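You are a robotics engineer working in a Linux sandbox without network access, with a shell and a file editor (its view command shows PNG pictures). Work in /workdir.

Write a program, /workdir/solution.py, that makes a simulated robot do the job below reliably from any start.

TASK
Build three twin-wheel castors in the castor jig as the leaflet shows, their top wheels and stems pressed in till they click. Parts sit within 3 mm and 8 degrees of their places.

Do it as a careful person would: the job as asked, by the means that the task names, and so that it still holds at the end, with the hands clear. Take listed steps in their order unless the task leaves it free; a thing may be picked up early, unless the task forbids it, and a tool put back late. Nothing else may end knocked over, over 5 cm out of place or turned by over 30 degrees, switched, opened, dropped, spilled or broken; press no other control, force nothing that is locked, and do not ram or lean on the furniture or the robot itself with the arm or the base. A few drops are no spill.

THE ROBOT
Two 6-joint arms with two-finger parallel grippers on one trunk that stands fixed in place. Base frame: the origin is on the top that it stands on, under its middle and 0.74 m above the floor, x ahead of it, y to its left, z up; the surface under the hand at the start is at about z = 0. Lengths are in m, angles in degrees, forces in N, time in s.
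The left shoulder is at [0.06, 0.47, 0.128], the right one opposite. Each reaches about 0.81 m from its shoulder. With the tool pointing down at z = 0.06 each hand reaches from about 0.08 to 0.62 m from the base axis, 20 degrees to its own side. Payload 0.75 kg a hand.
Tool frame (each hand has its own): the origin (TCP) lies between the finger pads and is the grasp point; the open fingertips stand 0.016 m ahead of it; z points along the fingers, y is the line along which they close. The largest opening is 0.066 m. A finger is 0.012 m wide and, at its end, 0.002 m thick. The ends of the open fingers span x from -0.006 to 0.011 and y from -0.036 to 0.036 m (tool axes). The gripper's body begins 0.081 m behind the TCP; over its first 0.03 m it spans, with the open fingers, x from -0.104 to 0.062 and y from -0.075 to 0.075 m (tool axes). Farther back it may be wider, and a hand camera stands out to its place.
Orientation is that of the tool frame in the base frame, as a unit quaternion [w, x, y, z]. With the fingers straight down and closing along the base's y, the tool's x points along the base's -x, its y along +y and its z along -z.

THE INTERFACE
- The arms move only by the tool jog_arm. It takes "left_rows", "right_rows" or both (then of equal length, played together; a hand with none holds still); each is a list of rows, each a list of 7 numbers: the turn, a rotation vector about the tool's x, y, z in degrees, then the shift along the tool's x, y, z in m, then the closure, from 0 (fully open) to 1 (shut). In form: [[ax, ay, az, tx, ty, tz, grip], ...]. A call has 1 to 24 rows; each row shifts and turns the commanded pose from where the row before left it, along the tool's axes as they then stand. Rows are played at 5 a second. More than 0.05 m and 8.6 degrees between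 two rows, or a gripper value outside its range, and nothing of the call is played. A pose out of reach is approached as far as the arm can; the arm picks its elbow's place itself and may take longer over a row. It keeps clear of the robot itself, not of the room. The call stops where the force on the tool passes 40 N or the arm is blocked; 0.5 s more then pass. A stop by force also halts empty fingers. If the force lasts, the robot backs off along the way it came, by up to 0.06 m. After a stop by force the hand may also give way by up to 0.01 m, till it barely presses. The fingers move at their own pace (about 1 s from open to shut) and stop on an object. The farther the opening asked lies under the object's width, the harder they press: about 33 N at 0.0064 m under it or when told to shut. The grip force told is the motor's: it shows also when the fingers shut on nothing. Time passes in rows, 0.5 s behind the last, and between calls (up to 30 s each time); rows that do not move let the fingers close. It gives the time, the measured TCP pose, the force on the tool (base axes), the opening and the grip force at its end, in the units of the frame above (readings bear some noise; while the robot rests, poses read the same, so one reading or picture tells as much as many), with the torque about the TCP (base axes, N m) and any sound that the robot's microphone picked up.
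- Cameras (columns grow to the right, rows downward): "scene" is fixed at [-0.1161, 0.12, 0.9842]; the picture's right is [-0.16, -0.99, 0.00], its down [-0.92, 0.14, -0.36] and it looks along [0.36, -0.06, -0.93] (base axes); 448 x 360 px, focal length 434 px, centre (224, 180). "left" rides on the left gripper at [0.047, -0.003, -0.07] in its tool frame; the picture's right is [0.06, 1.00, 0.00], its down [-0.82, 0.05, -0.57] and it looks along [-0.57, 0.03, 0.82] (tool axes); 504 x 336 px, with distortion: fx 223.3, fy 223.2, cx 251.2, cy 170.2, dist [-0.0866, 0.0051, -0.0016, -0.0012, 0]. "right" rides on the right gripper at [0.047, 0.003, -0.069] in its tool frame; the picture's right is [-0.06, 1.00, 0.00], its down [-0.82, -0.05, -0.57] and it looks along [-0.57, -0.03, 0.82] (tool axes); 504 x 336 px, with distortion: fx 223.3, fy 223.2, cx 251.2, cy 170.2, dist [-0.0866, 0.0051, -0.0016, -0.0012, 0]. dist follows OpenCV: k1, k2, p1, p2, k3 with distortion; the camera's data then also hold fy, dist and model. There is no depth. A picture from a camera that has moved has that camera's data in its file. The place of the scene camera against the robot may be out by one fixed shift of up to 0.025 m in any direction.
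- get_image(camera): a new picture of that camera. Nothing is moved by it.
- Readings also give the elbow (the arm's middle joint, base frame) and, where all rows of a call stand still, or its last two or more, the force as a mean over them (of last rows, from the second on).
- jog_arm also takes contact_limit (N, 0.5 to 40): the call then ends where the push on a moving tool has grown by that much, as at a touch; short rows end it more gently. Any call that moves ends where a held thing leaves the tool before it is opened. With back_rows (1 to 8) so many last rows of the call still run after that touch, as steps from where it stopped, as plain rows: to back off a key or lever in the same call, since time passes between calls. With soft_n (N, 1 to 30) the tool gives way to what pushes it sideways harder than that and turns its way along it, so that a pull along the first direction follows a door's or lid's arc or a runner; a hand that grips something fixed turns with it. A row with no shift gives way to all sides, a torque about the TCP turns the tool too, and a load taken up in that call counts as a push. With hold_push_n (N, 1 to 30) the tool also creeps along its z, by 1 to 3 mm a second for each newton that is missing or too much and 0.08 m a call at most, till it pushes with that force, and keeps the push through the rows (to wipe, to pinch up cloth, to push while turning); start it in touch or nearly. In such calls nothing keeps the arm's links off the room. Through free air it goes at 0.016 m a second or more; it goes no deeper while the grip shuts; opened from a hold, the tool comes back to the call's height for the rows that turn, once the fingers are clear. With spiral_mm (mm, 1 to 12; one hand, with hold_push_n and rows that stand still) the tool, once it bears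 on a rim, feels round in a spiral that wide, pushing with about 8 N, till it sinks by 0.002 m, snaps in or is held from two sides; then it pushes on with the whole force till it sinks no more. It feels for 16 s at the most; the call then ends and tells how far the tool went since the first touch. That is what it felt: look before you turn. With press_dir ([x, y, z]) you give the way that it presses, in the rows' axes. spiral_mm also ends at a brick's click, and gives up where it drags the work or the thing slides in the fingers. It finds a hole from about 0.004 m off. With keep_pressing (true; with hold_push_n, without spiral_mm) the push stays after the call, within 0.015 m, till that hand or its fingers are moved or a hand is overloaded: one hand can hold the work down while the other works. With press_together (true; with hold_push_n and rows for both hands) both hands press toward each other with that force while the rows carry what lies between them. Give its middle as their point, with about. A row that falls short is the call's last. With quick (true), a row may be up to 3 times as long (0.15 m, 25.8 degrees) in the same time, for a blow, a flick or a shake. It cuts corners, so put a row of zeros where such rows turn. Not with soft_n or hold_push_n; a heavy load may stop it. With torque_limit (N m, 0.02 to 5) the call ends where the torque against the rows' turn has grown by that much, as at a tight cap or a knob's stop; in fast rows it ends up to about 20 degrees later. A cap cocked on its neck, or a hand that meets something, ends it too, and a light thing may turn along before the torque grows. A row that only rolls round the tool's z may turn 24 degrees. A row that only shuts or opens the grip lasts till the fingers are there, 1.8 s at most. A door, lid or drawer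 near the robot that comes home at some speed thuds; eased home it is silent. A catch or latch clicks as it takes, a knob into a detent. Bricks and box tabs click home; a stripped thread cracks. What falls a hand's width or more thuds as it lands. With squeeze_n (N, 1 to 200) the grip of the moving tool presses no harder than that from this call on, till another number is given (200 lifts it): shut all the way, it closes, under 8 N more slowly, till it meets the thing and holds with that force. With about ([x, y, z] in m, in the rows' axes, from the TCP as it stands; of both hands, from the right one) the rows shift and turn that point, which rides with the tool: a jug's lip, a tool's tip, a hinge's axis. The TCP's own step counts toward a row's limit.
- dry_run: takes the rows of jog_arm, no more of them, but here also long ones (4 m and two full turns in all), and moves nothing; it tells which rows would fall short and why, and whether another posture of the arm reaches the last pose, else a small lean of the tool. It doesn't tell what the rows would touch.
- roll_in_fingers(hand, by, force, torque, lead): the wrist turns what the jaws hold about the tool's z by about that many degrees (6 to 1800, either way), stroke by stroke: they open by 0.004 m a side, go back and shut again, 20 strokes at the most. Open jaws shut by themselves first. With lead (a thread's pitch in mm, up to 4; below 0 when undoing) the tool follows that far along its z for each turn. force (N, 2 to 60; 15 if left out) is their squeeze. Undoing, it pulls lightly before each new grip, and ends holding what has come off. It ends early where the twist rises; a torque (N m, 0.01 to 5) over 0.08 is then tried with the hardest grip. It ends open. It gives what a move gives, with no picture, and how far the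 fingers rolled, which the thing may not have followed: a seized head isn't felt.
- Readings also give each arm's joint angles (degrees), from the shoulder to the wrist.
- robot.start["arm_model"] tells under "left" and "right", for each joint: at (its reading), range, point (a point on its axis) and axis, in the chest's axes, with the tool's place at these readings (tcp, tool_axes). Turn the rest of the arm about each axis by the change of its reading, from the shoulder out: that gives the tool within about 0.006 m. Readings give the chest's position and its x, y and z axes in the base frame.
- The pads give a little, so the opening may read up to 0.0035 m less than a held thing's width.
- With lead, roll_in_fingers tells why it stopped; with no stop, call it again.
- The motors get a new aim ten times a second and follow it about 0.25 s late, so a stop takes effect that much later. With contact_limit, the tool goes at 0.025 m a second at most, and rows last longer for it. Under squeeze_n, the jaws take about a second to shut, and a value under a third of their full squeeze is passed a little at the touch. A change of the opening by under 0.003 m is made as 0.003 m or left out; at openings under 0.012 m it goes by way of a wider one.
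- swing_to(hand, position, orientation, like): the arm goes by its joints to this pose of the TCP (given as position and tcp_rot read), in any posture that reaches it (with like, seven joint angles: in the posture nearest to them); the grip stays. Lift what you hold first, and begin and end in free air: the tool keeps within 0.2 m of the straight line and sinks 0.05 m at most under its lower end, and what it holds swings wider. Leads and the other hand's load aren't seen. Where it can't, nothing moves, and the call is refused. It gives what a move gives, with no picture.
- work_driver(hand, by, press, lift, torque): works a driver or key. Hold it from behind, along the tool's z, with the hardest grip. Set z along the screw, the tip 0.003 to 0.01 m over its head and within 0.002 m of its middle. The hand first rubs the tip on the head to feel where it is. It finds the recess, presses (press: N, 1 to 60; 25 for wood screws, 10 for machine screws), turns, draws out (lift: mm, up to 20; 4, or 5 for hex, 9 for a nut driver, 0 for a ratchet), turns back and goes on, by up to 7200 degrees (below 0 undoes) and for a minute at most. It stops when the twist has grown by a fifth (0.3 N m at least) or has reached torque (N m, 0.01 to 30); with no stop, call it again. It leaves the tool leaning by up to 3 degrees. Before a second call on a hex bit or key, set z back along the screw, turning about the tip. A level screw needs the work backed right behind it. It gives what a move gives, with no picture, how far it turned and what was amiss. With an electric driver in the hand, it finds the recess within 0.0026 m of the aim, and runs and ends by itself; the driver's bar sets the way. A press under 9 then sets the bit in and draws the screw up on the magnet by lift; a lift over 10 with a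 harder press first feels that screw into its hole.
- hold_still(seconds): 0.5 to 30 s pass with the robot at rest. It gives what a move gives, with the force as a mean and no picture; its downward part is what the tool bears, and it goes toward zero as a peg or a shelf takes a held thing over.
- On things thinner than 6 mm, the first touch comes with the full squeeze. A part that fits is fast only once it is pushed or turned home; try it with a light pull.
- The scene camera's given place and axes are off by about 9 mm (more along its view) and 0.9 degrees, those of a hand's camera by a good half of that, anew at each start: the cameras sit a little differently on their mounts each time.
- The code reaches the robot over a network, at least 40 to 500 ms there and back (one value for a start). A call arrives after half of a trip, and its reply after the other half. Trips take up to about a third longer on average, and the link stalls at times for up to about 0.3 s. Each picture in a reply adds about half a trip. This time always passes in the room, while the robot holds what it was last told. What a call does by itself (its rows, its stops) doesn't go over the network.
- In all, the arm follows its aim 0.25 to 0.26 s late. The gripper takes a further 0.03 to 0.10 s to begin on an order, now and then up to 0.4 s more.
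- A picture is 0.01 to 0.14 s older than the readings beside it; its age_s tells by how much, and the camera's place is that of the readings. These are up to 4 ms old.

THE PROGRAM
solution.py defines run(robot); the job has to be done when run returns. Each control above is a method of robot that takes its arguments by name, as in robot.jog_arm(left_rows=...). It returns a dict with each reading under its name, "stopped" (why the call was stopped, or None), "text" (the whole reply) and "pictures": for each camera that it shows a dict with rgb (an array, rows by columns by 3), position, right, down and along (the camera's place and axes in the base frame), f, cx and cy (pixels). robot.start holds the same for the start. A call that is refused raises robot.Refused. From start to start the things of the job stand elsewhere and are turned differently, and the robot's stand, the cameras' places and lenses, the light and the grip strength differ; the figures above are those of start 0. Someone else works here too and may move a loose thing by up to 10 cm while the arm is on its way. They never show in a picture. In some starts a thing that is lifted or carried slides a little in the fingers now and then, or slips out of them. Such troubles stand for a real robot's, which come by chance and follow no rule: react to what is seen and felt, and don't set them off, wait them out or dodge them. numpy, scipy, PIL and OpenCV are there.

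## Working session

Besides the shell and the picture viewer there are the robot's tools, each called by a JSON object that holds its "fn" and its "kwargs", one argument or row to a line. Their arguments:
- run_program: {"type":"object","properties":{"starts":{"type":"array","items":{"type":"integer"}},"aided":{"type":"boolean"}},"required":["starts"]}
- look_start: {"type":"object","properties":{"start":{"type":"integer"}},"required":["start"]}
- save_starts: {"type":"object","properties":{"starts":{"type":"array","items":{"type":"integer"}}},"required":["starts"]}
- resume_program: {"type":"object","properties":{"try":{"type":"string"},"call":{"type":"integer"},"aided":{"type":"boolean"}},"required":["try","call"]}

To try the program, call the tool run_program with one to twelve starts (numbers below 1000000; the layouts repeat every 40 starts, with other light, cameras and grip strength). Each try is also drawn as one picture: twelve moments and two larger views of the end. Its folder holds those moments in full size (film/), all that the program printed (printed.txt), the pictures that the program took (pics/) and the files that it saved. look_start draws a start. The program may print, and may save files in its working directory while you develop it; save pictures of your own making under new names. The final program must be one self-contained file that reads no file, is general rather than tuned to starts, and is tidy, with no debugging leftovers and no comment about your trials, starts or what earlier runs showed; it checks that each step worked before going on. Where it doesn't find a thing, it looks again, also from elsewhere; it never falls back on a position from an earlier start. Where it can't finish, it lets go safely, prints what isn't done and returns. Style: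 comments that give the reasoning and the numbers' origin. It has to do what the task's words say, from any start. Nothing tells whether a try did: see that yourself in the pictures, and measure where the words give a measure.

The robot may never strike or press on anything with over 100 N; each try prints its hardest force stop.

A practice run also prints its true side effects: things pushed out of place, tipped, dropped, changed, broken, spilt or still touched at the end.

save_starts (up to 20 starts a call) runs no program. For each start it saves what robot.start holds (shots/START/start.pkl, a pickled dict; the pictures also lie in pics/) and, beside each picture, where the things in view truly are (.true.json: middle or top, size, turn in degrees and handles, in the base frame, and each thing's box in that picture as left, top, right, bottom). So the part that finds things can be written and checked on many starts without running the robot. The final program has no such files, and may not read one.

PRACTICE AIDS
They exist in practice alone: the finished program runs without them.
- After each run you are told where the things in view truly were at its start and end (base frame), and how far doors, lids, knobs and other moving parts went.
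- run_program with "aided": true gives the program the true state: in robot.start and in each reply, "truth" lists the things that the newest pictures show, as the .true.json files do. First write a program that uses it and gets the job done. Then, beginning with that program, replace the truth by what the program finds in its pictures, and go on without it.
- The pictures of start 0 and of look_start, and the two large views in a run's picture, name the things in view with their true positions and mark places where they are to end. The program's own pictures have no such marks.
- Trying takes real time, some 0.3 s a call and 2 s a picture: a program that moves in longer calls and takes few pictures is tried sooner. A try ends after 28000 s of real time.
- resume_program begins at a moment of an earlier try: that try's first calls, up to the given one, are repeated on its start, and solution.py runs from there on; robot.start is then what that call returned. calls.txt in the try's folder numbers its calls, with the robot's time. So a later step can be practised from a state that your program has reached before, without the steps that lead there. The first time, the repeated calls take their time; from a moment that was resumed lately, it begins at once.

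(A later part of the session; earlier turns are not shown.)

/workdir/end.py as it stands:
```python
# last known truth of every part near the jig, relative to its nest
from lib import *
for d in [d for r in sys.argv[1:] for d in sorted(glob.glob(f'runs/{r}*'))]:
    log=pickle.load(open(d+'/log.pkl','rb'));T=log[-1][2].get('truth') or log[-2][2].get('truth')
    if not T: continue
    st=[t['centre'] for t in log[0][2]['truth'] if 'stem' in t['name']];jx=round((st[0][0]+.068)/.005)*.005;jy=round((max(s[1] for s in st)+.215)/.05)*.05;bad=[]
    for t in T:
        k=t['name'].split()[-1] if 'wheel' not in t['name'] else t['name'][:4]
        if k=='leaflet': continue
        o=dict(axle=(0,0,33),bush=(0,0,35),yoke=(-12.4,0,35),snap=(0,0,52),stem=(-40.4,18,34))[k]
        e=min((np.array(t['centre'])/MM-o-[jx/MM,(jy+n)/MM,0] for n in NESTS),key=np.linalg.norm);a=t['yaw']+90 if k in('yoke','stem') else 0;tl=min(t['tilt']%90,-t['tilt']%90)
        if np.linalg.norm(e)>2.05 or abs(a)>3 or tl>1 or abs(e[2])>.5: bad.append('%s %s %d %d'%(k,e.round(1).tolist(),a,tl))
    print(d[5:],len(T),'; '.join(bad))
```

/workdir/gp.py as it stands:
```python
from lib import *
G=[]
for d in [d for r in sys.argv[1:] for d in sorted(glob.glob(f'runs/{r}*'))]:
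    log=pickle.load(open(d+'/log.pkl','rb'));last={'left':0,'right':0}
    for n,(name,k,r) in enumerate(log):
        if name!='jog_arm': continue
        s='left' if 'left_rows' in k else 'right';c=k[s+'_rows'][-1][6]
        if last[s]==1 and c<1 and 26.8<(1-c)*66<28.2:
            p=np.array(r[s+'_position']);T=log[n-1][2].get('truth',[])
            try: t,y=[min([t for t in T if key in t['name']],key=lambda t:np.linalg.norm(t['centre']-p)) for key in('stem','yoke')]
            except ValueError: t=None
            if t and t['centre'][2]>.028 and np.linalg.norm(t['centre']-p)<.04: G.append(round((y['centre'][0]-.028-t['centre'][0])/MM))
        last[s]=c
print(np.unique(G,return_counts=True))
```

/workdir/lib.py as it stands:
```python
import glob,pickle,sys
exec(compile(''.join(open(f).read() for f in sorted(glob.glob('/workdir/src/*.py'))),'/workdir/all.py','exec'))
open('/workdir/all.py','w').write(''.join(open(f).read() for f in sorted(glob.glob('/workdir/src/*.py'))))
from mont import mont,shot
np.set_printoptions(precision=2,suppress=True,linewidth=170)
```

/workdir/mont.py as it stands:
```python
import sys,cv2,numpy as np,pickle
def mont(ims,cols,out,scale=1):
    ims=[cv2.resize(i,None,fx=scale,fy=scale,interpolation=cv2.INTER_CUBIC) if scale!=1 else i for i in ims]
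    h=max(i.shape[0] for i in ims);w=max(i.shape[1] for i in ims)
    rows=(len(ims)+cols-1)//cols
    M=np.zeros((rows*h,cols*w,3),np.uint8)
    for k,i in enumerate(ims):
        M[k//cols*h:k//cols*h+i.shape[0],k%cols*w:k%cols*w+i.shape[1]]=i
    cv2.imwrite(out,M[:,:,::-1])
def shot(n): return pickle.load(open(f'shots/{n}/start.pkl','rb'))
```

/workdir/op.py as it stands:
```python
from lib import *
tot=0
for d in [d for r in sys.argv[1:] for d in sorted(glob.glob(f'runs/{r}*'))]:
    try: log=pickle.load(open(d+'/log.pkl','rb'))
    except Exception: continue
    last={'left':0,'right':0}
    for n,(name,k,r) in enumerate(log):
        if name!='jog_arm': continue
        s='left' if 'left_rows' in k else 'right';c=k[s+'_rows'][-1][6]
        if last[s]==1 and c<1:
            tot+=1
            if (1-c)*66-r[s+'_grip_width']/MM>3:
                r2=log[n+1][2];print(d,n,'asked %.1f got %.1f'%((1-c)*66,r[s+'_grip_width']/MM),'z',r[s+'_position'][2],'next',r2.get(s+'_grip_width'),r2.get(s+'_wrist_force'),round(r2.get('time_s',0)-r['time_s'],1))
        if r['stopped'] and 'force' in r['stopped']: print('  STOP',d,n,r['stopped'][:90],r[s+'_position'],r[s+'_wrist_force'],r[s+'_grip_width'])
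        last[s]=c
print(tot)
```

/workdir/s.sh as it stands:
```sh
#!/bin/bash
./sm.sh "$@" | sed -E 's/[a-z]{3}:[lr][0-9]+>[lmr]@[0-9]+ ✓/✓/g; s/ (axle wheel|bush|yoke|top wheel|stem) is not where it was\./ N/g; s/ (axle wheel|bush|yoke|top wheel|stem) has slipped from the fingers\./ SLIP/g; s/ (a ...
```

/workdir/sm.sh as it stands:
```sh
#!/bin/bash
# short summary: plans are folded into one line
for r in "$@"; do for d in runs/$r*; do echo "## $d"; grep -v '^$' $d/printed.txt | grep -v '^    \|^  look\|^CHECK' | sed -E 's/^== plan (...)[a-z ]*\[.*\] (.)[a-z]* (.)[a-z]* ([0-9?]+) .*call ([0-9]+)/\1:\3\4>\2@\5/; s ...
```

```bash
cd /workdir && W=1200 ./s.sh 039; python end.py 039; python op.py 039; python gp.py 039
```

```text
## runs/039_start100
✓axl:l5>l@55 axle wheel has shifted in the fingers. T@66 EX@73(0/0,z21,e3) ✓✓chk1 ✓✓✓✓✓✓✓✓✓EX@344(none/90,z21,e526) ste:r0>r@350 miss13 ✓✓✓chk1 chk1 chk1 
## runs/039_start111
✓✓✓✓✓✓yok:l0>l@173 miss17 ✓yok:l0>r@208 T@218 ✓✓✓✓✓ste:r0>r@355 miss12 miss13 ✓chk1 chk1 ste:r0>m@435 miss12 ✓ste:r0>l@494 miss15 ✓chk1 chk1 chk1 
## runs/039_start112
✓✓✓✓✓✓✓✓✓✓✓✓✓✓✓chk1 chk1 chk1 
## runs/039_start70
axl:l0>l@34 N EX@38(0/0,z21,e6) ✓✓✓✓✓✓✓✓yok:l15>r@233 T@244 ✓✓✓✓✓✓ste:r?>l@446 WAY ste:r1>l@448 WAY ste:r?>l@450 T@460 EX@468(83/97,z8,e10) ste:r1>l@477 miss15 ✓chk1 chk1 chk1 
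## runs/039_start75
axl:r0>r@29 miss3 ✓✓✓✓✓✓✓yok:r24>m@219 yoke has shifted in the fingers. T@232 chk1 EX@242(0/90,z8,e4) yok:r0>r@251 miss13 ✓yok:l14>m@277 T@288 ✓✓✓✓✓ste:r0>m@449 miss13 ✓✓chk1 chk1 chk1 
## runs/039_start76
axl:l0>r@19 N EX@25(0/0,z21,e8) ✓✓✓✓✓✓✓✓✓✓✓✓✓✓✓chk1 chk1 chk1 chk1 
## runs/039_start77
✓✓✓✓✓bus:r1>m@142 N EX@144(0/0,z8,e8) ✓✓✓✓✓✓✓✓chk1 ✓✓chk1 chk1 chk1 
## runs/039_start79
✓✓✓chk1 ✓✓✓yok:l0>l@159 miss16 miss17 miss17 miss17 ✓yok:l14>r@221 T@232 ✓✓✓✓✓ste:r0>r@369 GRIP EX@383(90/90,z21,e3) ste:r0>m@392 SLIP EX@405(62a/116,z13,e3) ✓ste:r0>r@463 stem has shifted in the fingers. T@477 chk1 EX@487(83/97,z8,e3) ste:r1>m@496 NOSE@517(1/-6) stem has not gone in. T@520 chk1 SW@530(-3/-3,90 m1 s1.00 l87) EX@531(83/97,z8,e3) ste:r0>r@540 T@550 chk1 EX@559(78a/97,z8,e4) ✓chk1 SW@617(4/3,92 m1 s0.86 l80) chk1 ste:r?>r@628 T@637 chk1 EX@647(78a/97,z8,e4) ste:r?>r@656 T@665 chk1 EX@675(83/97,z8,e3) ste:r1>r@684 stem has shifted in the fingers. T@695 chk1 EX@705(83/97,z8,e2) ✓chk1 chk1 chk1 
## runs/039_start92
✓✓✓✓✓✓✓yok:l1>m@198 miss16 ✓yok:l14>r@234 T@244 ✓✓✓✓✓✓ste:r0>r@451 miss13 miss15 ✓chk1 chk1 chk1 chk1 
## runs/039_start93
✓✓✓✓✓✓✓✓✓top:r0>r@258 miss7 ✓✓✓✓chk1 chk1 ✓✓chk1 chk1 chk1 
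## runs/039_start94
✓axl:l0>r@40 N EX@44(0/0,z21,e4) ✓✓chk1 ✓✓✓✓✓✓✓✓✓✓✓✓chk1 chk1 chk1 
## runs/039_start99
✓✓✓chk1 ✓✓✓EX@166(0/90,z8,e9) ✓✓✓✓✓✓✓✓chk1 chk1 ✓chk1 chk1 chk1 
039_start100 12 stem [-0.6, 0.0, 0.0] 1 2
039_start111 12 
039_start112 13 yoke [0.4, 0.0, 0.0] 0 2; stem [0.4, 0.0, 0.0] 1 2
039_start70 12 yoke [1.4, 0.0, 0.0] 0 2; stem [1.4, 0.0, 0.0] -1 2
039_start75 12 
039_start76 12 yoke [0.4, -1.0, 0.0] 0 2; stem [0.4, 0.0, 0.0] 0 2
039_start77 15 
039_start79 14 
039_start92 14 
039_start93 12 
039_start94 12 
039_start99 12 
232
(array([ 4,  5,  6,  7,  8, 10]), array([ 4,  9,  6, 11,  5,  1]))
```

```bash
cd /workdir && cat src/*.py > solution.py && python -m py_compile solution.py && wc -l solution.py && grep -n -i -E "open\(|pickle|truth|np\.save|imwrite|\.save\(|start [0-9]|trial|earlier run" solution.py | head -20; ls
```

```text
2106 solution.py
790:def trial_shifts(covariance):
991:            second = max((self.fit(thing, slack, self.placed(thing) @ pose(shift))[0] for shift in trial_shifts(slack)), key=Fit.merit)
1046:        fit = max((Fit(self.view, OPEN_FINGERS, guess, covariance, [], guess @ pose(shift)) for shift in trial_shifts(covariance)),
1080:        height, guesses, trials = apply(kind.laid_out, kind.middle)[2], [], []
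1089:                trials.append((fit.support + overlap, frame, fit.placed))
1090:        if trials:
1091:            _, frame, placed = max(trials, key=lambda trial: trial[0])
1159:                                     key=lambda trial: trial[0]))
__pycache__
_r.py
ac.py
all.py
b1.py
b2.py
b3.py
b4.pkl
b4.py
b5.py
ba.pkl
ba.py
ba2.pkl
bi.py
c1.pkl
c1.py
c2.pkl
c2.py
c3.py
c4.py
c5.py
c6.py
c7.py
c8.py
cal0.py
cam0.py
cv.py
d1.py
dev0.py
devtail.py
drop.py
e1.py
e2.py
e3.py
e4.py
e5.py
e6.py
e7.py
e8.py
e9.py
eb.py
ed.py
end.py
es.py
ex.py
exv.py
f1.py
fg.pkl
fg0.py
fg1.py
fg2.py
fgR.pkl
final_035.py
fr.pkl
fr.py
fr2.py
fr3.py
gp.py
gr.pkl
gr0.py
gr1.py
grid.py
hv.py
k1.pkl
k1.py
k2.py
k3.py
k4.py
k5.py
k6.py
kin1.py
kin2.py
kin3.py
lay.py
lib.py
mk.sh
mont.py
o1.pkl
o1.txt
o2.pkl
o2.txt
op.py
pics
plot.py
poses0.pkl
pp.sh
pr.py
pv.py
r1.py
r2.py
rk.py
rs.sh
runs
s.sh
sg.py
shapes_dev.py
shots
sl.py
sm.sh
sn.sh
so.py
solution.py
src
src_bak1
src_bak2
src_bak3
src_bak4
src_bak5
src_bak6
src_bak7
st1.py
start0
stemfits.pkl
sv.py
sw.py
sw0.py
sy.py
t1.py
t10.py
t11.py
t12.py
t13.py
t2.py
t3.py
t4.py
t5.py
t6.py
t7.py
t8.py
t9.py
tc.py
tp.py
tr.py
ts.py
tsl.py
tt.py
tw.py
v
v1.py
v2.py
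v3.py
v4.py
v5.py
v6.py
v7.py
v8.py
viz.py
w1.pkl
w1.py
w2.py
w3.pkl
w3.py
x1.py
```

{"fn": "run_program", "kwargs": {
  "starts": [1012,1013,1014,1015,1016,1017,1018,1019,1020,1021,1022,1023],
  "aided": false
}}

```text
start 1012: the program ran to its end; ended at 819 s after 522 calls; force stops 0; side effects: none; picture: runs/040_start1012/film.png
truly, at the start (base frame, m): axle wheel middle [0.078, 0.128, 0.021], turned 56.0 degrees; castor yoke middle [0.229, 0.183, 0.008], turned -79.0 degrees; axle wheel middle [0.394, 0.046, 0.021], turned -9.0 degrees; brass bush middle [0.408, -0.053, 0.008], turned -102.0 degrees; castor yoke middle [0.243, 0.297, 0.008], turned -85.0 degrees; axle wheel middle [0.412, 0.287, 0.021], turned -42.0 degrees; brass bush middle [0.365, 0.121, 0.008], turned 27.0 degrees; castor yoke middle [0.316, 0.279, 0.008], turned -98.0 degrees; snap wheel middle [0.175, -0.174, 0.008], turned 145.0 degrees; castor stem middle [0.187, -0.264, 0.021], turned -90.0 degrees; snap wheel middle [0.142, -0.031, 0.008], turned -68.0 degrees; castor stem middle [0.187, -0.311, 0.021], turned -90.0 degrees; snap wheel middle [0.309, -0.355, 0.008], turned -26.0 degrees; castor stem middle [0.187, -0.356, 0.021], turned -90.0 degrees; leaflet middle [0.555, -0.142, 0.133], turned -91.0 degrees
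truly, at the end (base frame, m): axle wheel middle [0.256, -0.135, 0.033], turned 13.0 degrees; castor yoke middle [0.243, -0.136, 0.035], turned -90.0 degrees; axle wheel middle [0.256, -0.05, 0.033], turned -18.0 degrees; castor yoke middle [0.243, 0.034, 0.035], turned -90.0 degrees; axle wheel middle [0.255, 0.035, 0.033], turned -85.0 degrees; castor yoke middle [0.243, -0.05, 0.035], turned -90.0 degrees; snap wheel middle [0.256, -0.05, 0.052], turned -166.0 degrees; castor stem middle [0.215, -0.032, 0.034], turned -90.0 degrees; snap wheel middle [0.255, 0.035, 0.052], turned -82.0 degrees; castor stem middle [0.215, 0.053, 0.034], turned -90.0 degrees; snap wheel middle [0.256, -0.135, 0.052], turned 5.0 degrees; castor stem middle [0.215, -0.117, 0.034], turned -90.0 degrees

start 1013: the program ran to its end; ended at 864 s after 534 calls; force stops 0; side effects: none; picture: runs/040_start1013/film.png
truly, at the start (base frame, m): axle wheel middle [0.183, 0.109, 0.021], turned -101.0 degrees; brass bush middle [0.443, 0.279, 0.008], turned 22.0 degrees; castor yoke middle [0.294, 0.254, 0.008], turned -92.0 degrees; axle wheel middle [0.202, 0.225, 0.021], turned -21.0 degrees; brass bush middle [0.479, 0.491, 0.008], turned 81.0 degrees; castor yoke middle [0.418, 0.185, 0.008], turned -99.0 degrees; axle wheel middle [0.279, 0.372, 0.021], turned -105.0 degrees; brass bush middle [0.331, 0.172, 0.008], turned 43.0 degrees; castor yoke middle [0.453, 0.384, 0.008], turned -57.0 degrees; snap wheel middle [0.322, -0.198, 0.008], turned -50.0 degrees; castor stem middle [0.237, -0.215, 0.021], turned -90.0 degrees; snap wheel middle [0.413, 0.026, 0.008], turned 131.0 degrees; castor stem middle [0.237, -0.261, 0.021], turned -90.0 degrees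; snap wheel middle [0.34, -0.28, 0.008], turned 92.0 degrees; castor stem middle [0.237, -0.306, 0.021], turned -90.0 degrees; leaflet middle [0.581, -0.034, 0.133], turned -92.0 degrees
truly, at the end (base frame, m): axle wheel middle [0.306, -0.085, 0.033], turned -114.0 degrees; castor yoke middle [0.292, 0.085, 0.035], turned -90.0 degrees; axle wheel middle [0.305, 0.085, 0.033], turned -22.0 degrees; castor yoke middle [0.293, -0.085, 0.035], turned -91.0 degrees; axle wheel middle [0.306, 0.0, 0.033], turned -135.0 degrees; castor yoke middle [0.293, -0.001, 0.035], turned -90.0 degrees; snap wheel middle [0.306, 0.0, 0.052], turned -34.0 degrees; castor stem middle [0.264, 0.103, 0.034], turned -90.0 degrees; snap wheel middle [0.305, 0.085, 0.052], turned -173.0 degrees; castor stem middle [0.266, -0.067, 0.034], turned -90.0 degrees; snap wheel middle [0.306, -0.085, 0.052], turned 120.0 degrees; castor stem middle [0.265, 0.018, 0.034], turned -90.0 degrees
Setback: the top wheel is not where it was.

start 1014: the program ran to its end; ended at 780 s after 485 calls; force stops 0; side effects: none; picture: runs/040_start1014/film.png
truly, at the start (base frame, m): axle wheel middle [0.066, 0.082, 0.021], turned -115.0 degrees; brass bush middle [0.481, 0.336, 0.008], turned 143.0 degrees; castor yoke middle [0.331, 0.268, 0.008], turned -100.0 degrees; axle wheel middle [0.083, 0.243, 0.021], turned 20.0 degrees; brass bush middle [0.309, 0.096, 0.008], turned 141.0 degrees; castor yoke middle [0.318, 0.366, 0.008], turned -102.0 degrees; axle wheel middle [0.234, 0.549, 0.021], turned -31.0 degrees; brass bush middle [0.249, 0.48, 0.008], turned -20.0 degrees; castor yoke middle [0.352, 0.451, 0.008], turned -84.0 degrees; snap wheel middle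 [0.405, -0.304, 0.008], turned 87.0 degrees; castor stem middle [0.187, -0.114, 0.021], turned -90.0 degrees; snap wheel middle [0.331, 0.034, 0.008], turned 100.0 degrees; castor stem middle [0.187, -0.161, 0.021], turned -90.0 degrees; snap wheel middle [0.301, -0.112, 0.008], turned 108.0 degrees; castor stem middle [0.187, -0.206, 0.021], turned -90.0 degrees; leaflet middle [0.522, 0.056, 0.133], turned -90.0 degrees
truly, at the end (base frame, m): axle wheel middle [0.256, 0.185, 0.033], turned -177.0 degrees; castor yoke middle [0.244, 0.185, 0.035], turned -91.0 degrees; axle wheel middle [0.256, 0.015, 0.033], turned 35.0 degrees; castor yoke middle [0.243, 0.015, 0.035], turned -90.0 degrees; axle wheel middle [0.256, 0.1, 0.033], turned -117.0 degrees; castor yoke middle [0.243, 0.1, 0.035], turned -90.0 degrees; snap wheel middle [0.256, 0.015, 0.052], turned 131.0 degrees; castor stem middle [0.216, 0.204, 0.034], turned -91.0 degrees; snap wheel middle [0.256, 0.185, 0.052], turned 53.0 degrees; castor stem middle [0.215, 0.118, 0.034], turned -90.0 degrees; snap wheel middle [0.256, 0.1, 0.052], turned 126.0 degrees; castor stem middle [0.215, 0.033, 0.034], turned -89.0 degrees
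Setback: the stem has slipped from the fingers.

start 1015: the program ran to its end; ended at 726 s after 515 calls; force stops 0; side effects: none; picture: runs/040_start1015/film.png
truly, at the start (base frame, m): axle wheel middle [0.154, 0.182, 0.021], turned -174.0 degrees; brass bush middle [0.296, -0.155, 0.008], turned -92.0 degrees; castor yoke middle [0.259, 0.189, 0.008], turned -125.0 degrees; axle wheel middle [0.389, 0.068, 0.021], turned -89.0 degrees; brass bush middle [0.204, 0.061, 0.008], turned 14.0 degrees; castor yoke middle [0.272, 0.341, 0.008], turned -89.0 degrees; axle wheel middle [0.142, 0.36, 0.021], turned -86.0 degrees; brass bush middle [0.429, 0.22, 0.008], turned -162.0 degrees; castor yoke middle [0.355, 0.342, 0.008], turned -108.0 degrees; snap wheel middle [0.416, -0.071, 0.008], turned 115.0 degrees; castor stem middle [0.237, -0.215, 0.021], turned -90.0 degrees; snap wheel middle [0.495, -0.265, 0.008], turned 8.0 degrees; castor stem middle [0.237, -0.261, 0.021], turned -90.0 degrees; snap wheel middle [0.045, -0.252, 0.008], turned 94.0 degrees; castor stem middle [0.237, -0.306, 0.021], turned -90.0 degrees; leaflet middle [0.6, 0.034, 0.133], turned -90.0 degrees
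truly, at the end (base frame, m): axle wheel middle [0.306, 0.0, 0.033], turned -158.0 degrees; castor yoke middle [0.293, -0.086, 0.035], turned -90.0 degrees; axle wheel middle [0.305, -0.085, 0.033], turned -122.0 degrees; castor yoke middle [0.293, 0.084, 0.035], turned -90.0 degrees; axle wheel middle [0.306, 0.085, 0.033], turned -101.0 degrees; castor yoke middle [0.293, -0.001, 0.035], turned -90.0 degrees; snap wheel middle [0.306, 0.085, 0.052], turned 132.0 degrees; castor stem middle [0.266, 0.103, 0.034], turned -90.0 degrees; snap wheel middle [0.305, -0.085, 0.052], turned 81.0 degrees; castor stem middle [0.265, 0.018, 0.034], turned -90.0 degrees; snap wheel middle [0.306, 0.0, 0.052], turned 74.0 degrees; castor stem middle [0.265, -0.068, 0.034], turned -90.0 degrees
Setback: the axle wheel is not where it was.

start 1016: the program ran to its end; ended at 738 s after 502 calls; force stops 0; side effects: none; picture: runs/040_start1016/film.png
truly, at the start (base frame, m): axle wheel middle [0.237, 0.18, 0.021], turned -20.0 degrees; brass bush middle [0.39, 0.166, 0.008], turned 49.0 degrees; castor yoke middle [0.379, 0.096, 0.008], turned -117.0 degrees; axle wheel middle [0.222, 0.484, 0.021], turned 94.0 degrees; brass bush middle [0.202, -0.103, 0.008], turned 70.0 degrees; castor yoke middle [0.345, 0.225, 0.008], turned -81.0 degrees; axle wheel middle [0.123, 0.217, 0.021], turned -18.0 degrees; brass bush middle [0.202, 0.252, 0.008], turned -10.0 degrees; castor yoke middle [0.395, 0.404, 0.008], turned -52.0 degrees; snap wheel middle [0.212, -0.396, 0.008], turned 49.0 degrees; castor stem middle [0.237, -0.215, 0.021], turned -90.0 degrees; snap wheel middle [0.298, -0.364, 0.008], turned -148.0 degrees; castor stem middle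 [0.237, -0.261, 0.021], turned -90.0 degrees; snap wheel middle [0.405, -0.119, 0.008], turned -115.0 degrees; castor stem middle [0.237, -0.306, 0.021], turned -90.0 degrees; leaflet middle [0.567, -0.112, 0.133], turned -91.0 degrees
truly, at the end (base frame, m): axle wheel middle [0.306, -0.085, 0.033], turned -41.0 degrees; castor yoke middle [0.293, -0.085, 0.035], turned -91.0 degrees; axle wheel middle [0.306, 0.0, 0.033], turned 32.0 degrees; castor yoke middle [0.293, 0.085, 0.035], turned -90.0 degrees; axle wheel middle [0.306, 0.085, 0.033], turned -2.0 degrees; castor yoke middle [0.293, 0.0, 0.035], turned -90.0 degrees; snap wheel middle [0.306, -0.085, 0.052], turned 79.0 degrees; castor stem middle [0.265, 0.103, 0.034], turned -90.0 degrees; snap wheel middle [0.306, 0.0, 0.052], turned -119.0 degrees; castor stem middle [0.265, 0.018, 0.034], turned -90.0 degrees; snap wheel middle [0.306, 0.085, 0.052], turned -116.0 degrees; castor stem middle [0.266, -0.066, 0.034], turned -91.0 degrees

start 1017: the program ran to its end; ended at 788 s after 548 calls; force stops 0; side effects: none; picture: runs/040_start1017/film.png
truly, at the start (base frame, m): axle wheel middle [0.182, -0.101, 0.021], turned 99.0 degrees; brass bush middle [0.251, 0.307, 0.008], turned 159.0 degrees; castor yoke middle [0.423, 0.139, 0.008], turned -100.0 degrees; axle wheel middle [0.529, 0.258, 0.021], turned 20.0 degrees; brass bush middle [0.462, 0.237, 0.008], turned 57.0 degrees; castor yoke middle [0.391, 0.247, 0.008], turned -109.0 degrees; axle wheel middle [0.282, 0.187, 0.021], turned 48.0 degrees; brass bush middle [0.383, 0.003, 0.008], turned -24.0 degrees; castor yoke middle [0.3, 0.387, 0.008], turned -112.0 degrees; snap wheel middle [0.219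, 0.046, 0.008], turned -177.0 degrees; castor stem middle [0.237, -0.214, 0.021], turned -90.0 degrees; snap wheel middle [0.38, -0.112, 0.008], turned 173.0 degrees; castor stem middle [0.237, -0.261, 0.021], turned -90.0 degrees; snap wheel middle [0.252, -0.397, 0.008], turned -37.0 degrees; castor stem middle [0.237, -0.306, 0.021], turned -90.0 degrees; leaflet middle [0.533, -0.123, 0.133], turned -86.0 degrees
truly, at the end (base frame, m): axle wheel middle [0.306, -0.085, 0.033], turned 87.0 degrees; castor yoke middle [0.294, -0.086, 0.035], turned -87.0 degrees; axle wheel middle [0.306, 0.0, 0.033], turned -9.0 degrees; castor yoke middle [0.293, 0.001, 0.035], turned -90.0 degrees; axle wheel middle [0.306, 0.085, 0.033], turned 40.0 degrees; castor yoke middle [0.294, 0.085, 0.035], turned -88.0 degrees; snap wheel middle [0.306, 0.085, 0.052], turned 140.0 degrees; castor stem middle [0.265, 0.019, 0.034], turned -90.0 degrees; snap wheel middle [0.306, 0.0, 0.052], turned 69.0 degrees; castor stem middle [0.265, 0.102, 0.034], turned -88.0 degrees; snap wheel middle [0.306, -0.085, 0.052], turned 1.0 degrees; castor stem middle [0.264, -0.069, 0.034], turned -86.0 degrees

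start 1018: the program ran to its end; ended at 740 s after 531 calls; force stops 0; side effects: none; picture: runs/040_start1018/film.png
truly, at the start (base frame, m): axle wheel middle [0.285, 0.068, 0.021], turned 89.0 degrees; brass bush middle [0.352, -0.142, 0.008], turned 142.0 degrees; castor yoke middle [0.384, 0.036, 0.008], turned -76.0 degrees; axle wheel middle [0.172, 0.304, 0.021], turned 158.0 degrees; brass bush middle [0.219, -0.003, 0.008], turned -83.0 degrees; castor yoke middle [0.288, 0.213, 0.008], turned -94.0 degrees; axle wheel middle [0.141, -0.179, 0.021], turned 145.0 degrees; brass bush middle [0.192, 0.147, 0.008], turned 168.0 degrees; castor yoke middle [0.397, 0.229, 0.008], turned -70.0 degrees; snap wheel middle [0.136, -0.275, 0.008], turned 31.0 degrees; castor stem middle [0.237, -0.315, 0.021], turned -90.0 degrees; snap wheel middle [0.369, -0.385, 0.008], turned -173.0 degrees; castor stem middle [0.237, -0.361, 0.021], turned -90.0 degrees; snap wheel middle [0.274, -0.518, 0.008], turned 73.0 degrees; castor stem middle [0.237, -0.406, 0.021], turned -90.0 degrees; leaflet middle [0.574, -0.023, 0.133], turned -87.0 degrees
truly, at the end (base frame, m): axle wheel middle [0.305, -0.185, 0.033], turned 74.0 degrees; castor yoke middle [0.293, -0.016, 0.035], turned -89.0 degrees; axle wheel middle [0.306, -0.015, 0.033], turned 141.0 degrees; castor yoke middle [0.293, -0.186, 0.035], turned -92.0 degrees; axle wheel middle [0.306, -0.1, 0.033], turned 129.0 degrees; castor yoke middle [0.293, -0.101, 0.035], turned -89.0 degrees; snap wheel middle [0.306, -0.015, 0.052], turned 24.0 degrees; castor stem middle [0.265, 0.002, 0.034], turned -90.0 degrees; snap wheel middle [0.306, -0.1, 0.052], turned -131.0 degrees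; castor stem middle [0.265, -0.167, 0.034], turned -91.0 degrees; snap wheel middle [0.305, -0.185, 0.052], turned 133.0 degrees; castor stem middle [0.265, -0.083, 0.034], turned -89.0 degrees
Setback: the yoke is not where it was.

start 1019: the program ran to its end; ended at 828 s after 527 calls; force stops 0; side effects: none; picture: runs/040_start1019/film.png
truly, at the start (base frame, m): axle wheel middle [0.222, 0.072, 0.021], turned 165.0 degrees; brass bush middle [0.288, 0.402, 0.008], turned -116.0 degrees; castor yoke middle [0.36, 0.172, 0.008], turned -83.0 degrees; axle wheel middle [0.212, 0.458, 0.021], turned 88.0 degrees; castor yoke middle [0.278, 0.299, 0.008], turned -96.0 degrees; axle wheel middle [0.274, 0.173, 0.021], turned -118.0 degrees; brass bush middle [0.565, 0.331, 0.008], turned -102.0 degrees; castor yoke middle [0.456, 0.344, 0.008], turned -77.0 degrees; snap wheel middle [0.189, -0.375, 0.008], turned -69.0 degrees; castor stem middle [0.237, -0.214, 0.021], turned -90.0 degrees; snap wheel middle [0.372, 0.03, 0.008], turned 17.0 degrees; castor stem middle [0.237, -0.261, 0.021], turned -90.0 degrees; snap wheel middle [0.391, -0.239, 0.008], turned -180.0 degrees; castor stem middle [0.237, -0.306, 0.021], turned -90.0 degrees; leaflet middle [0.579, -0.07, 0.133], turned -94.0 degrees
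truly, at the end (base frame, m): axle wheel middle [0.306, -0.085, 0.033], turned 149.0 degrees; castor yoke middle [0.293, -0.086, 0.035], turned -90.0 degrees; axle wheel middle [0.305, 0.085, 0.033], turned 29.0 degrees; castor yoke middle [0.293, 0.085, 0.035], turned -90.0 degrees; axle wheel middle [0.306, 0.0, 0.033], turned -115.0 degrees; castor yoke middle [0.293, 0.0, 0.035], turned -91.0 degrees; snap wheel middle [0.306, -0.085, 0.052], turned -40.0 degrees; castor stem middle [0.265, 0.104, 0.034], turned -90.0 degrees; snap wheel middle [0.305, 0.085, 0.052], turned -42.0 degrees; castor stem middle [0.265, -0.067, 0.034], turned -90.0 degrees; snap wheel middle [0.306, 0.0, 0.052], turned -118.0 degrees; castor stem middle [0.265, 0.018, 0.034], turned -90.0 degrees

start 1020: the program ran to its end; ended at 1073 s after 614 calls; force stops 0; side effects: none; picture: runs/040_start1020/film.png
truly, at the start (base frame, m): axle wheel middle [0.154, 0.096, 0.021], turned 180.0 degrees; brass bush middle [0.37, -0.015, 0.008], turned 119.0 degrees; castor yoke middle [0.37, 0.194, 0.008], turned -76.0 degrees; axle wheel middle [0.186, 0.429, 0.021], turned -119.0 degrees; brass bush middle [0.38, 0.117, 0.008], turned -97.0 degrees; castor yoke middle [0.336, 0.332, 0.008], turned -99.0 degrees; axle wheel middle [0.519, 0.278, 0.021], turned -71.0 degrees; brass bush middle [0.213, 0.273, 0.008], turned 14.0 degrees; castor yoke middle [0.398, 0.458, 0.008], turned -63.0 degrees; snap wheel middle [0.484, -0.324, 0.008], turned -110.0 degrees; castor stem middle [0.237, -0.165, 0.021], turned -90.0 degrees; snap wheel middle [0.217, -0.032, 0.008], turned 3.0 degrees; castor stem middle [0.237, -0.211, 0.021], turned -90.0 degrees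; snap wheel middle [0.26, -0.403, 0.008], turned 151.0 degrees; castor stem middle [0.237, -0.256, 0.021], turned -90.0 degrees; leaflet middle [0.554, 0.005, 0.133], turned -85.0 degrees
truly, at the end (base frame, m): axle wheel middle [0.306, -0.035, 0.033], turned -163.0 degrees; castor yoke middle [0.293, -0.035, 0.035], turned -88.0 degrees; axle wheel middle [0.306, 0.135, 0.033], turned -149.0 degrees; castor yoke middle [0.293, 0.135, 0.035], turned -90.0 degrees; axle wheel middle [0.306, 0.05, 0.033], turned 136.0 degrees; castor yoke middle [0.293, 0.05, 0.035], turned -90.0 degrees; snap wheel middle [0.306, 0.05, 0.052], turned -67.0 degrees; castor stem middle [0.264, -0.018, 0.034], turned -88.0 degrees; snap wheel middle [0.306, 0.135, 0.052], turned -26.0 degrees; castor stem middle [0.265, 0.068, 0.034], turned -89.0 degrees; snap wheel middle [0.306, -0.035, 0.052], turned -159.0 degrees; castor stem middle [0.265, 0.153, 0.034], turned -90.0 degrees
Setback: the axle wheel of the left castor is not in its place.

start 1021: the program ran to its end; ended at 847 s after 501 calls; force stops 0; side effects: none; picture: runs/040_start1021/film.png
truly, at the start (base frame, m): axle wheel middle [0.183, -0.105, 0.021], turned 97.0 degrees; brass bush middle [0.358, -0.035, 0.008], turned -58.0 degrees; castor yoke middle [0.263, 0.083, 0.008], turned -116.0 degrees; axle wheel middle [0.191, 0.34, 0.021], turned 30.0 degrees; brass bush middle [0.493, 0.35, 0.008], turned 170.0 degrees; castor yoke middle [0.358, 0.072, 0.008], turned -69.0 degrees; axle wheel middle [0.533, 0.247, 0.021], turned -157.0 degrees; brass bush middle [0.099, -0.011, 0.008], turned -63.0 degrees; castor yoke middle [0.343, 0.272, 0.008], turned -69.0 degrees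; snap wheel middle [0.36, -0.299, 0.008], turned -153.0 degrees; castor stem middle [0.237, -0.315, 0.021], turned -90.0 degrees; snap wheel middle [0.38, -0.186, 0.008], turned 161.0 degrees; castor stem middle [0.237, -0.361, 0.021], turned -90.0 degrees; snap wheel middle [0.345, -0.393, 0.008], turned 156.0 degrees; castor stem middle [0.237, -0.406, 0.021], turned -90.0 degrees; leaflet middle [0.586, -0.082, 0.133], turned -92.0 degrees
truly, at the end (base frame, m): axle wheel middle [0.306, -0.185, 0.033], turned 66.0 degrees; castor yoke middle [0.293, -0.186, 0.035], turned -90.0 degrees; axle wheel middle [0.305, -0.014, 0.033], turned 15.0 degrees; castor yoke middle [0.293, -0.101, 0.035], turned -87.0 degrees; axle wheel middle [0.306, -0.1, 0.033], turned 138.0 degrees; castor yoke middle [0.293, -0.015, 0.035], turned -91.0 degrees; snap wheel middle [0.305, -0.014, 0.052], turned -123.0 degrees; castor stem middle [0.265, 0.004, 0.034], turned -91.0 degrees; snap wheel middle [0.306, -0.1, 0.052], turned -154.0 degrees; castor stem middle [0.265, -0.085, 0.034], turned -87.0 degrees; snap wheel middle [0.306, -0.185, 0.052], turned -172.0 degrees; castor stem middle [0.265, -0.167, 0.034], turned -89.0 degrees
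Setback: the yoke is not where it was.

start 1022: the program ran to its end; ended at 906 s after 561 calls; force stops 0; side effects: none; picture: runs/040_start1022/film.png
truly, at the start (base frame, m): axle wheel middle [0.148, 0.124, 0.021], turned 2.0 degrees; brass bush middle [0.247, -0.14, 0.008], turned -175.0 degrees; castor yoke middle [0.367, 0.109, 0.008], turned -109.0 degrees; axle wheel middle [0.244, 0.109, 0.021], turned 112.0 degrees; castor yoke middle [0.353, 0.203, 0.008], turned -104.0 degrees; axle wheel middle [0.488, 0.289, 0.021], turned -72.0 degrees; castor yoke middle [0.295, 0.338, 0.008], turned -116.0 degrees; snap wheel middle [0.393, -0.003, 0.008], turned -12.0 degrees; castor stem middle [0.237, -0.315, 0.021], turned -90.0 degrees; snap wheel middle [0.371, -0.129, 0.008], turned -90.0 degrees; castor stem middle [0.237, -0.361, 0.021], turned -90.0 degrees; snap wheel middle [0.159, -0.581, 0.008], turned -148.0 degrees; castor stem middle [0.237, -0.406, 0.021], turned -90.0 degrees; leaflet middle [0.591, -0.084, 0.133], turned -93.0 degrees
truly, at the end (base frame, m): axle wheel middle [0.306, -0.1, 0.033], turned -17.0 degrees; castor yoke middle [0.293, -0.186, 0.035], turned -90.0 degrees; axle wheel middle [0.306, -0.185, 0.033], turned 83.0 degrees; castor yoke middle [0.294, -0.1, 0.035], turned -91.0 degrees; axle wheel middle [0.305, -0.014, 0.033], turned -129.0 degrees; castor yoke middle [0.293, -0.015, 0.035], turned -90.0 degrees; snap wheel middle [0.305, -0.014, 0.052], turned -25.0 degrees; castor stem middle [0.266, -0.081, 0.034], turned -91.0 degrees; snap wheel middle [0.306, -0.185, 0.052], turned -44.0 degrees; castor stem middle [0.265, 0.003, 0.034], turned 89.0 degrees; snap wheel middle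 [0.306, -0.1, 0.052], turned -44.0 degrees; castor stem middle [0.265, -0.167, 0.034], turned -90.0 degrees
Setback: the stem has slipped from the fingers.

start 1023: the program ran to its end; ended at 744 s after 533 calls; force stops 0; side effects: none; picture: runs/040_start1023/film.png
truly, at the start (base frame, m): axle wheel middle [0.155, 0.285, 0.021], turned -160.0 degrees; castor yoke middle [0.379, 0.086, 0.008], turned -81.0 degrees; axle wheel middle [0.307, 0.218, 0.021], turned -89.0 degrees; brass bush middle [0.374, 0.333, 0.008], turned 14.0 degrees; castor yoke middle [0.257, 0.094, 0.008], turned -98.0 degrees; axle wheel middle [0.186, 0.194, 0.021], turned 162.0 degrees; castor yoke middle [0.495, 0.261, 0.008], turned -121.0 degrees; snap wheel middle [0.375, -0.03, 0.008], turned -150.0 degrees; castor stem middle [0.237, -0.315, 0.021], turned -90.0 degrees; snap wheel middle [0.384, -0.355, 0.008], turned -165.0 degrees; castor stem middle [0.237, -0.361, 0.021], turned -90.0 degrees; snap wheel middle [0.509, -0.418, 0.008], turned 40.0 degrees; castor stem middle [0.237, -0.406, 0.021], turned -90.0 degrees; leaflet middle [0.604, -0.035, 0.133], turned -93.0 degrees
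truly, at the end (base frame, m): axle wheel middle [0.306, -0.015, 0.033], turned 140.0 degrees; castor yoke middle [0.293, -0.016, 0.035], turned -90.0 degrees; axle wheel middle [0.305, -0.1, 0.033], turned -105.0 degrees; castor yoke middle [0.293, -0.101, 0.035], turned -90.0 degrees; axle wheel middle [0.305, -0.185, 0.033], turned 86.0 degrees; castor yoke middle [0.293, -0.186, 0.035], turned -89.0 degrees; snap wheel middle [0.306, -0.015, 0.052], turned -106.0 degrees; castor stem middle [0.265, 0.003, 0.034], turned -91.0 degrees; snap wheel middle [0.305, -0.1, 0.052], turned -120.0 degrees; castor stem middle [0.264, -0.169, 0.034], turned -88.0 degrees; snap wheel middle [0.305, -0.185, 0.052], turned 83.0 degrees; castor stem middle [0.265, -0.083, 0.034], turned -90.0 degrees
Setback: the yoke has shifted in the fingers.
```

View /workdir/runs/040_start1022/film.png

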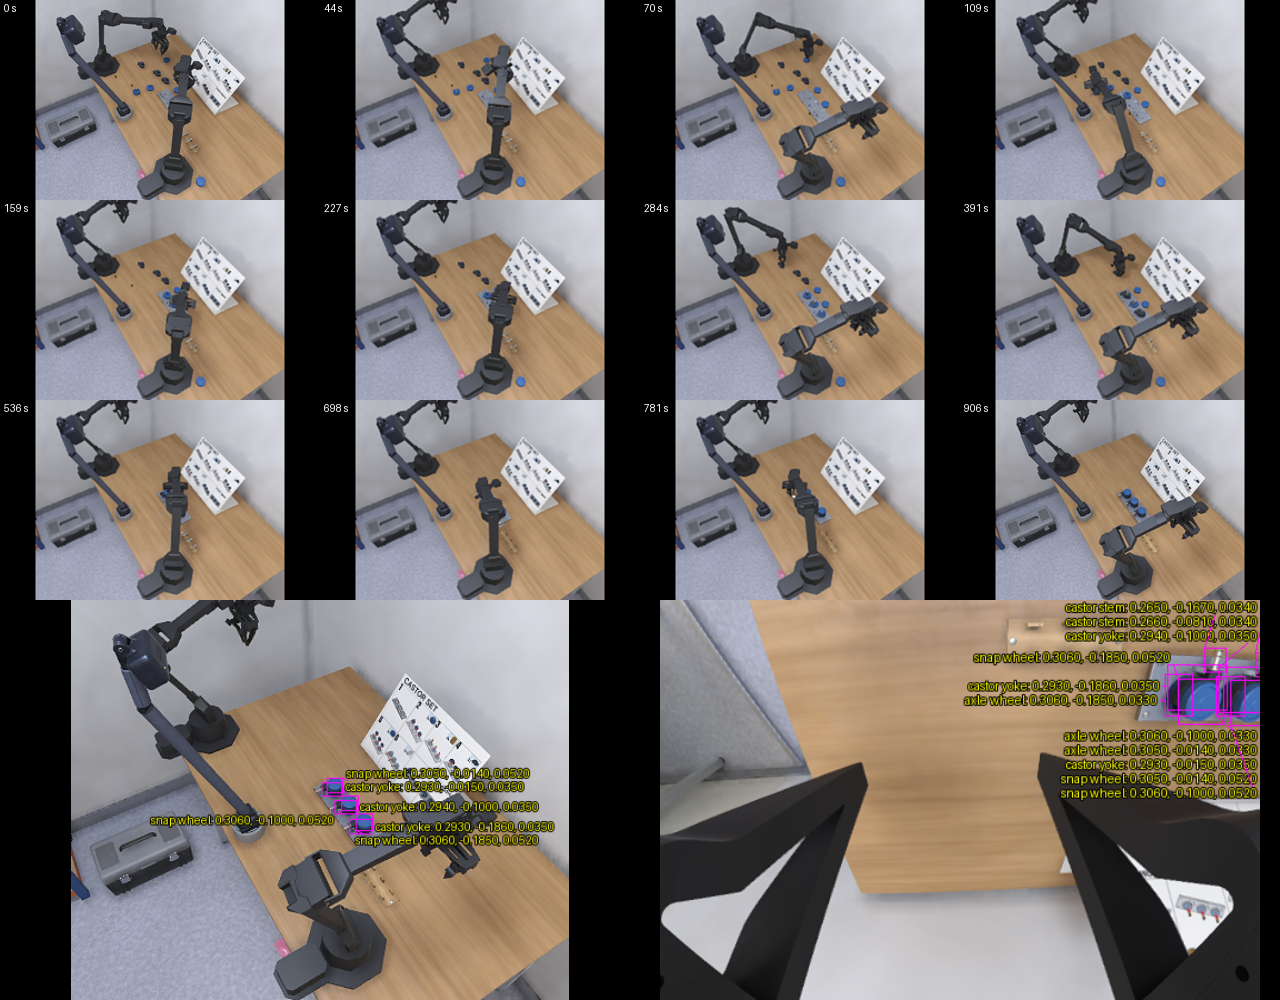

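```bash
cd /workdir && cat src/*.py | cmp - solution.py && echo same; ls runs/040_start1022 runs/040_start1022/film; ls runs/040_start1022/pics | tail -20; cat pv.py; cat end.py
```

```text
same
runs/040_start1022:
calls.txt
film
film.png
pics
printed.txt
solution.py

runs/040_start1022/film:
00_0s.png
01_44s.png
02_70s.png
03_109s.png
04_159s.png
05_227s.png
06_284s.png
07_391s.png
08_536s.png
09_698s.png
10_781s.png
11_906s.png
565_left.json
565_left.png
568_left.json
568_left.png
575_left.json
575_left.png
579_left.json
579_left.png
581_left.json
581_left.png
584_left.json
584_left.png
606_left.json
606_left.png
609_right.json
609_right.png
611_right.json
611_right.png
613_right.json
613_right.png
import sys,cv2,glob,numpy as np,os
from mont import mont
run=glob.glob('runs/'+sys.argv[1]+'*')[0];lo,hi=int(sys.argv[2]),int(sys.argv[3])
calls=[int(l.split()[0]) for l in open(run+'/calls.txt') if 'get_image' in l]
pics=sorted([p for p in glob.glob(run+'/pics/*.png') if not os.path.basename(p).startswith('000')],key=lambda p:int(os.path.basename(p).split('_')[0]))
ims=[]
crop=len(sys.argv)>4
for c,p in zip(calls,pics):
    if lo<=c<=hi:
        im=cv2.imread(p)[:,:,::-1].copy()
        if crop: im=cv2.resize(im[60:260,130:380],None,fx=2,fy=2,interpolation=cv2.INTER_CUBIC)
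        cv2.putText(im,'%d %s'%(c,os.path.basename(p)[:-4]),(5,20),0,.6,(255,255,0),2);ims.append(im)
mont(ims,3,'v/a.png')
# last known truth of every part near the jig, relative to its nest
from lib import *
for d in [d for r in sys.argv[1:] for d in sorted(glob.glob(f'runs/{r}*'))]:
    log=pickle.load(open(d+'/log.pkl','rb'));T=log[-1][2].get('truth') or log[-2][2].get('truth')
    if not T: continue
    st=[t['centre'] for t in log[0][2]['truth'] if 'stem' in t['name']];jx=round((st[0][0]+.068)/.005)*.005;jy=round((max(s[1] for s in st)+.215)/.05)*.05;bad=[]
    for t in T:
        k=t['name'].split()[-1] if 'wheel' not in t['name'] else t['name'][:4]
        if k=='leaflet': continue
        o=dict(axle=(0,0,33),bush=(0,0,35),yoke=(-12.4,0,35),snap=(0,0,52),stem=(-40.4,18,34))[k]
        e=min((np.array(t['centre'])/MM-o-[jx/MM,(jy+n)/MM,0] for n in NESTS),key=np.linalg.norm);a=t['yaw']+90 if k in('yoke','stem') else 0;tl=min(t['tilt']%90,-t['tilt']%90)
        if np.linalg.norm(e)>2.05 or abs(a)>3 or tl>1 or abs(e[2])>.5: bad.append('%s %s %d %d'%(k,e.round(1).tolist(),a,tl))
    print(d[5:],len(T),'; '.join(bad))
```

```bash
cd /workdir && grep -n -i "click" runs/040_start1022/calls.txt | cut -c1-200 | tail; grep -n get_image runs/040_start1022/calls.txt | tail -30 | cut -c1-100; tail -60 runs/040_start1022/calls.txt | cut -c1-160; python pv.py 040_start1022 520 561 c
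```

```text
427:427 667.9 s get_image
429:429 672.5 s get_image
433:433 677.8 s get_image
435:435 679.8 s get_image
438:438 685.8 s get_image
443:443 690.5 s get_image
447:447 695.5 s get_image
449:449 698.1 s get_image
454:454 703.0 s get_image
476:476 728.5 s get_image
478:478 735.0 s get_image
482:482 740.6 s get_image
486:486 744.9 s get_image
489:489 781.6 s get_image
497:497 795.8 s get_image
499:499 800.7 s get_image
501:501 805.4 s get_image
504:504 815.0 s get_image
507:507 830.4 s get_image
510:510 835.1 s get_image
513:513 838.0 s get_image
516:516 843.8 s get_image
523:523 850.9 s get_image
527:527 855.9 s get_image
529:529 858.6 s get_image
532:532 861.2 s get_image
553:553 885.2 s get_image
556:556 895.2 s get_image
558:558 898.3 s get_image
560:560 901.4 s get_image
502 811.0 s jog_arm
503 814.9 s jog_arm
504 815.0 s get_image
505 825.2 s jog_arm
506 830.2 s jog_arm
507 830.4 s get_image
508 833.2 s jog_arm
509 834.9 s jog_arm
510 835.1 s get_image
511 836.5 s jog_arm
512 837.9 s jog_arm
513 838.0 s get_image
514 840.4 s jog_arm
515 843.7 s jog_arm
516 843.8 s get_image
517 845.3 s jog_arm
518 846.4 s jog_arm
519 847.5 s jog_arm
520 848.5 s jog_arm
521 849.6 s jog_arm
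522 850.7 s jog_arm
523 850.9 s get_image
524 852.0 s jog_arm
525 853.5 s jog_arm
526 855.7 s jog_arm
527 855.9 s get_image
528 858.5 s jog_arm
529 858.6 s get_image
530 860.0 s jog_arm
531 861.1 s jog_arm
532 861.2 s get_image
533 863.0 s jog_arm
534 864.0 s jog_arm
535 865.1 s jog_arm
536 866.2 s jog_arm
537 867.3 s jog_arm
538 868.4 s jog_arm
539 869.4 s jog_arm
540 870.5 s jog_arm
541 871.5 s jog_arm
542 872.6 s jog_arm
543 873.6 s jog_arm
544 874.7 s jog_arm
545 875.7 s jog_arm
546 876.8 s jog_arm
547 878.1 s jog_arm
548 879.2 s jog_arm
549 880.3 s jog_arm
550 881.3 s jog_arm
551 882.8 s jog_arm
552 885.1 s jog_arm
553 885.2 s get_image
554 890.4 s jog_arm
555 895.1 s jog_arm
556 895.2 s get_image
557 898.1 s jog_arm
558 898.3 s get_image
559 901.3 s jog_arm
560 901.4 s get_image
561 905.9 s jog_arm
```

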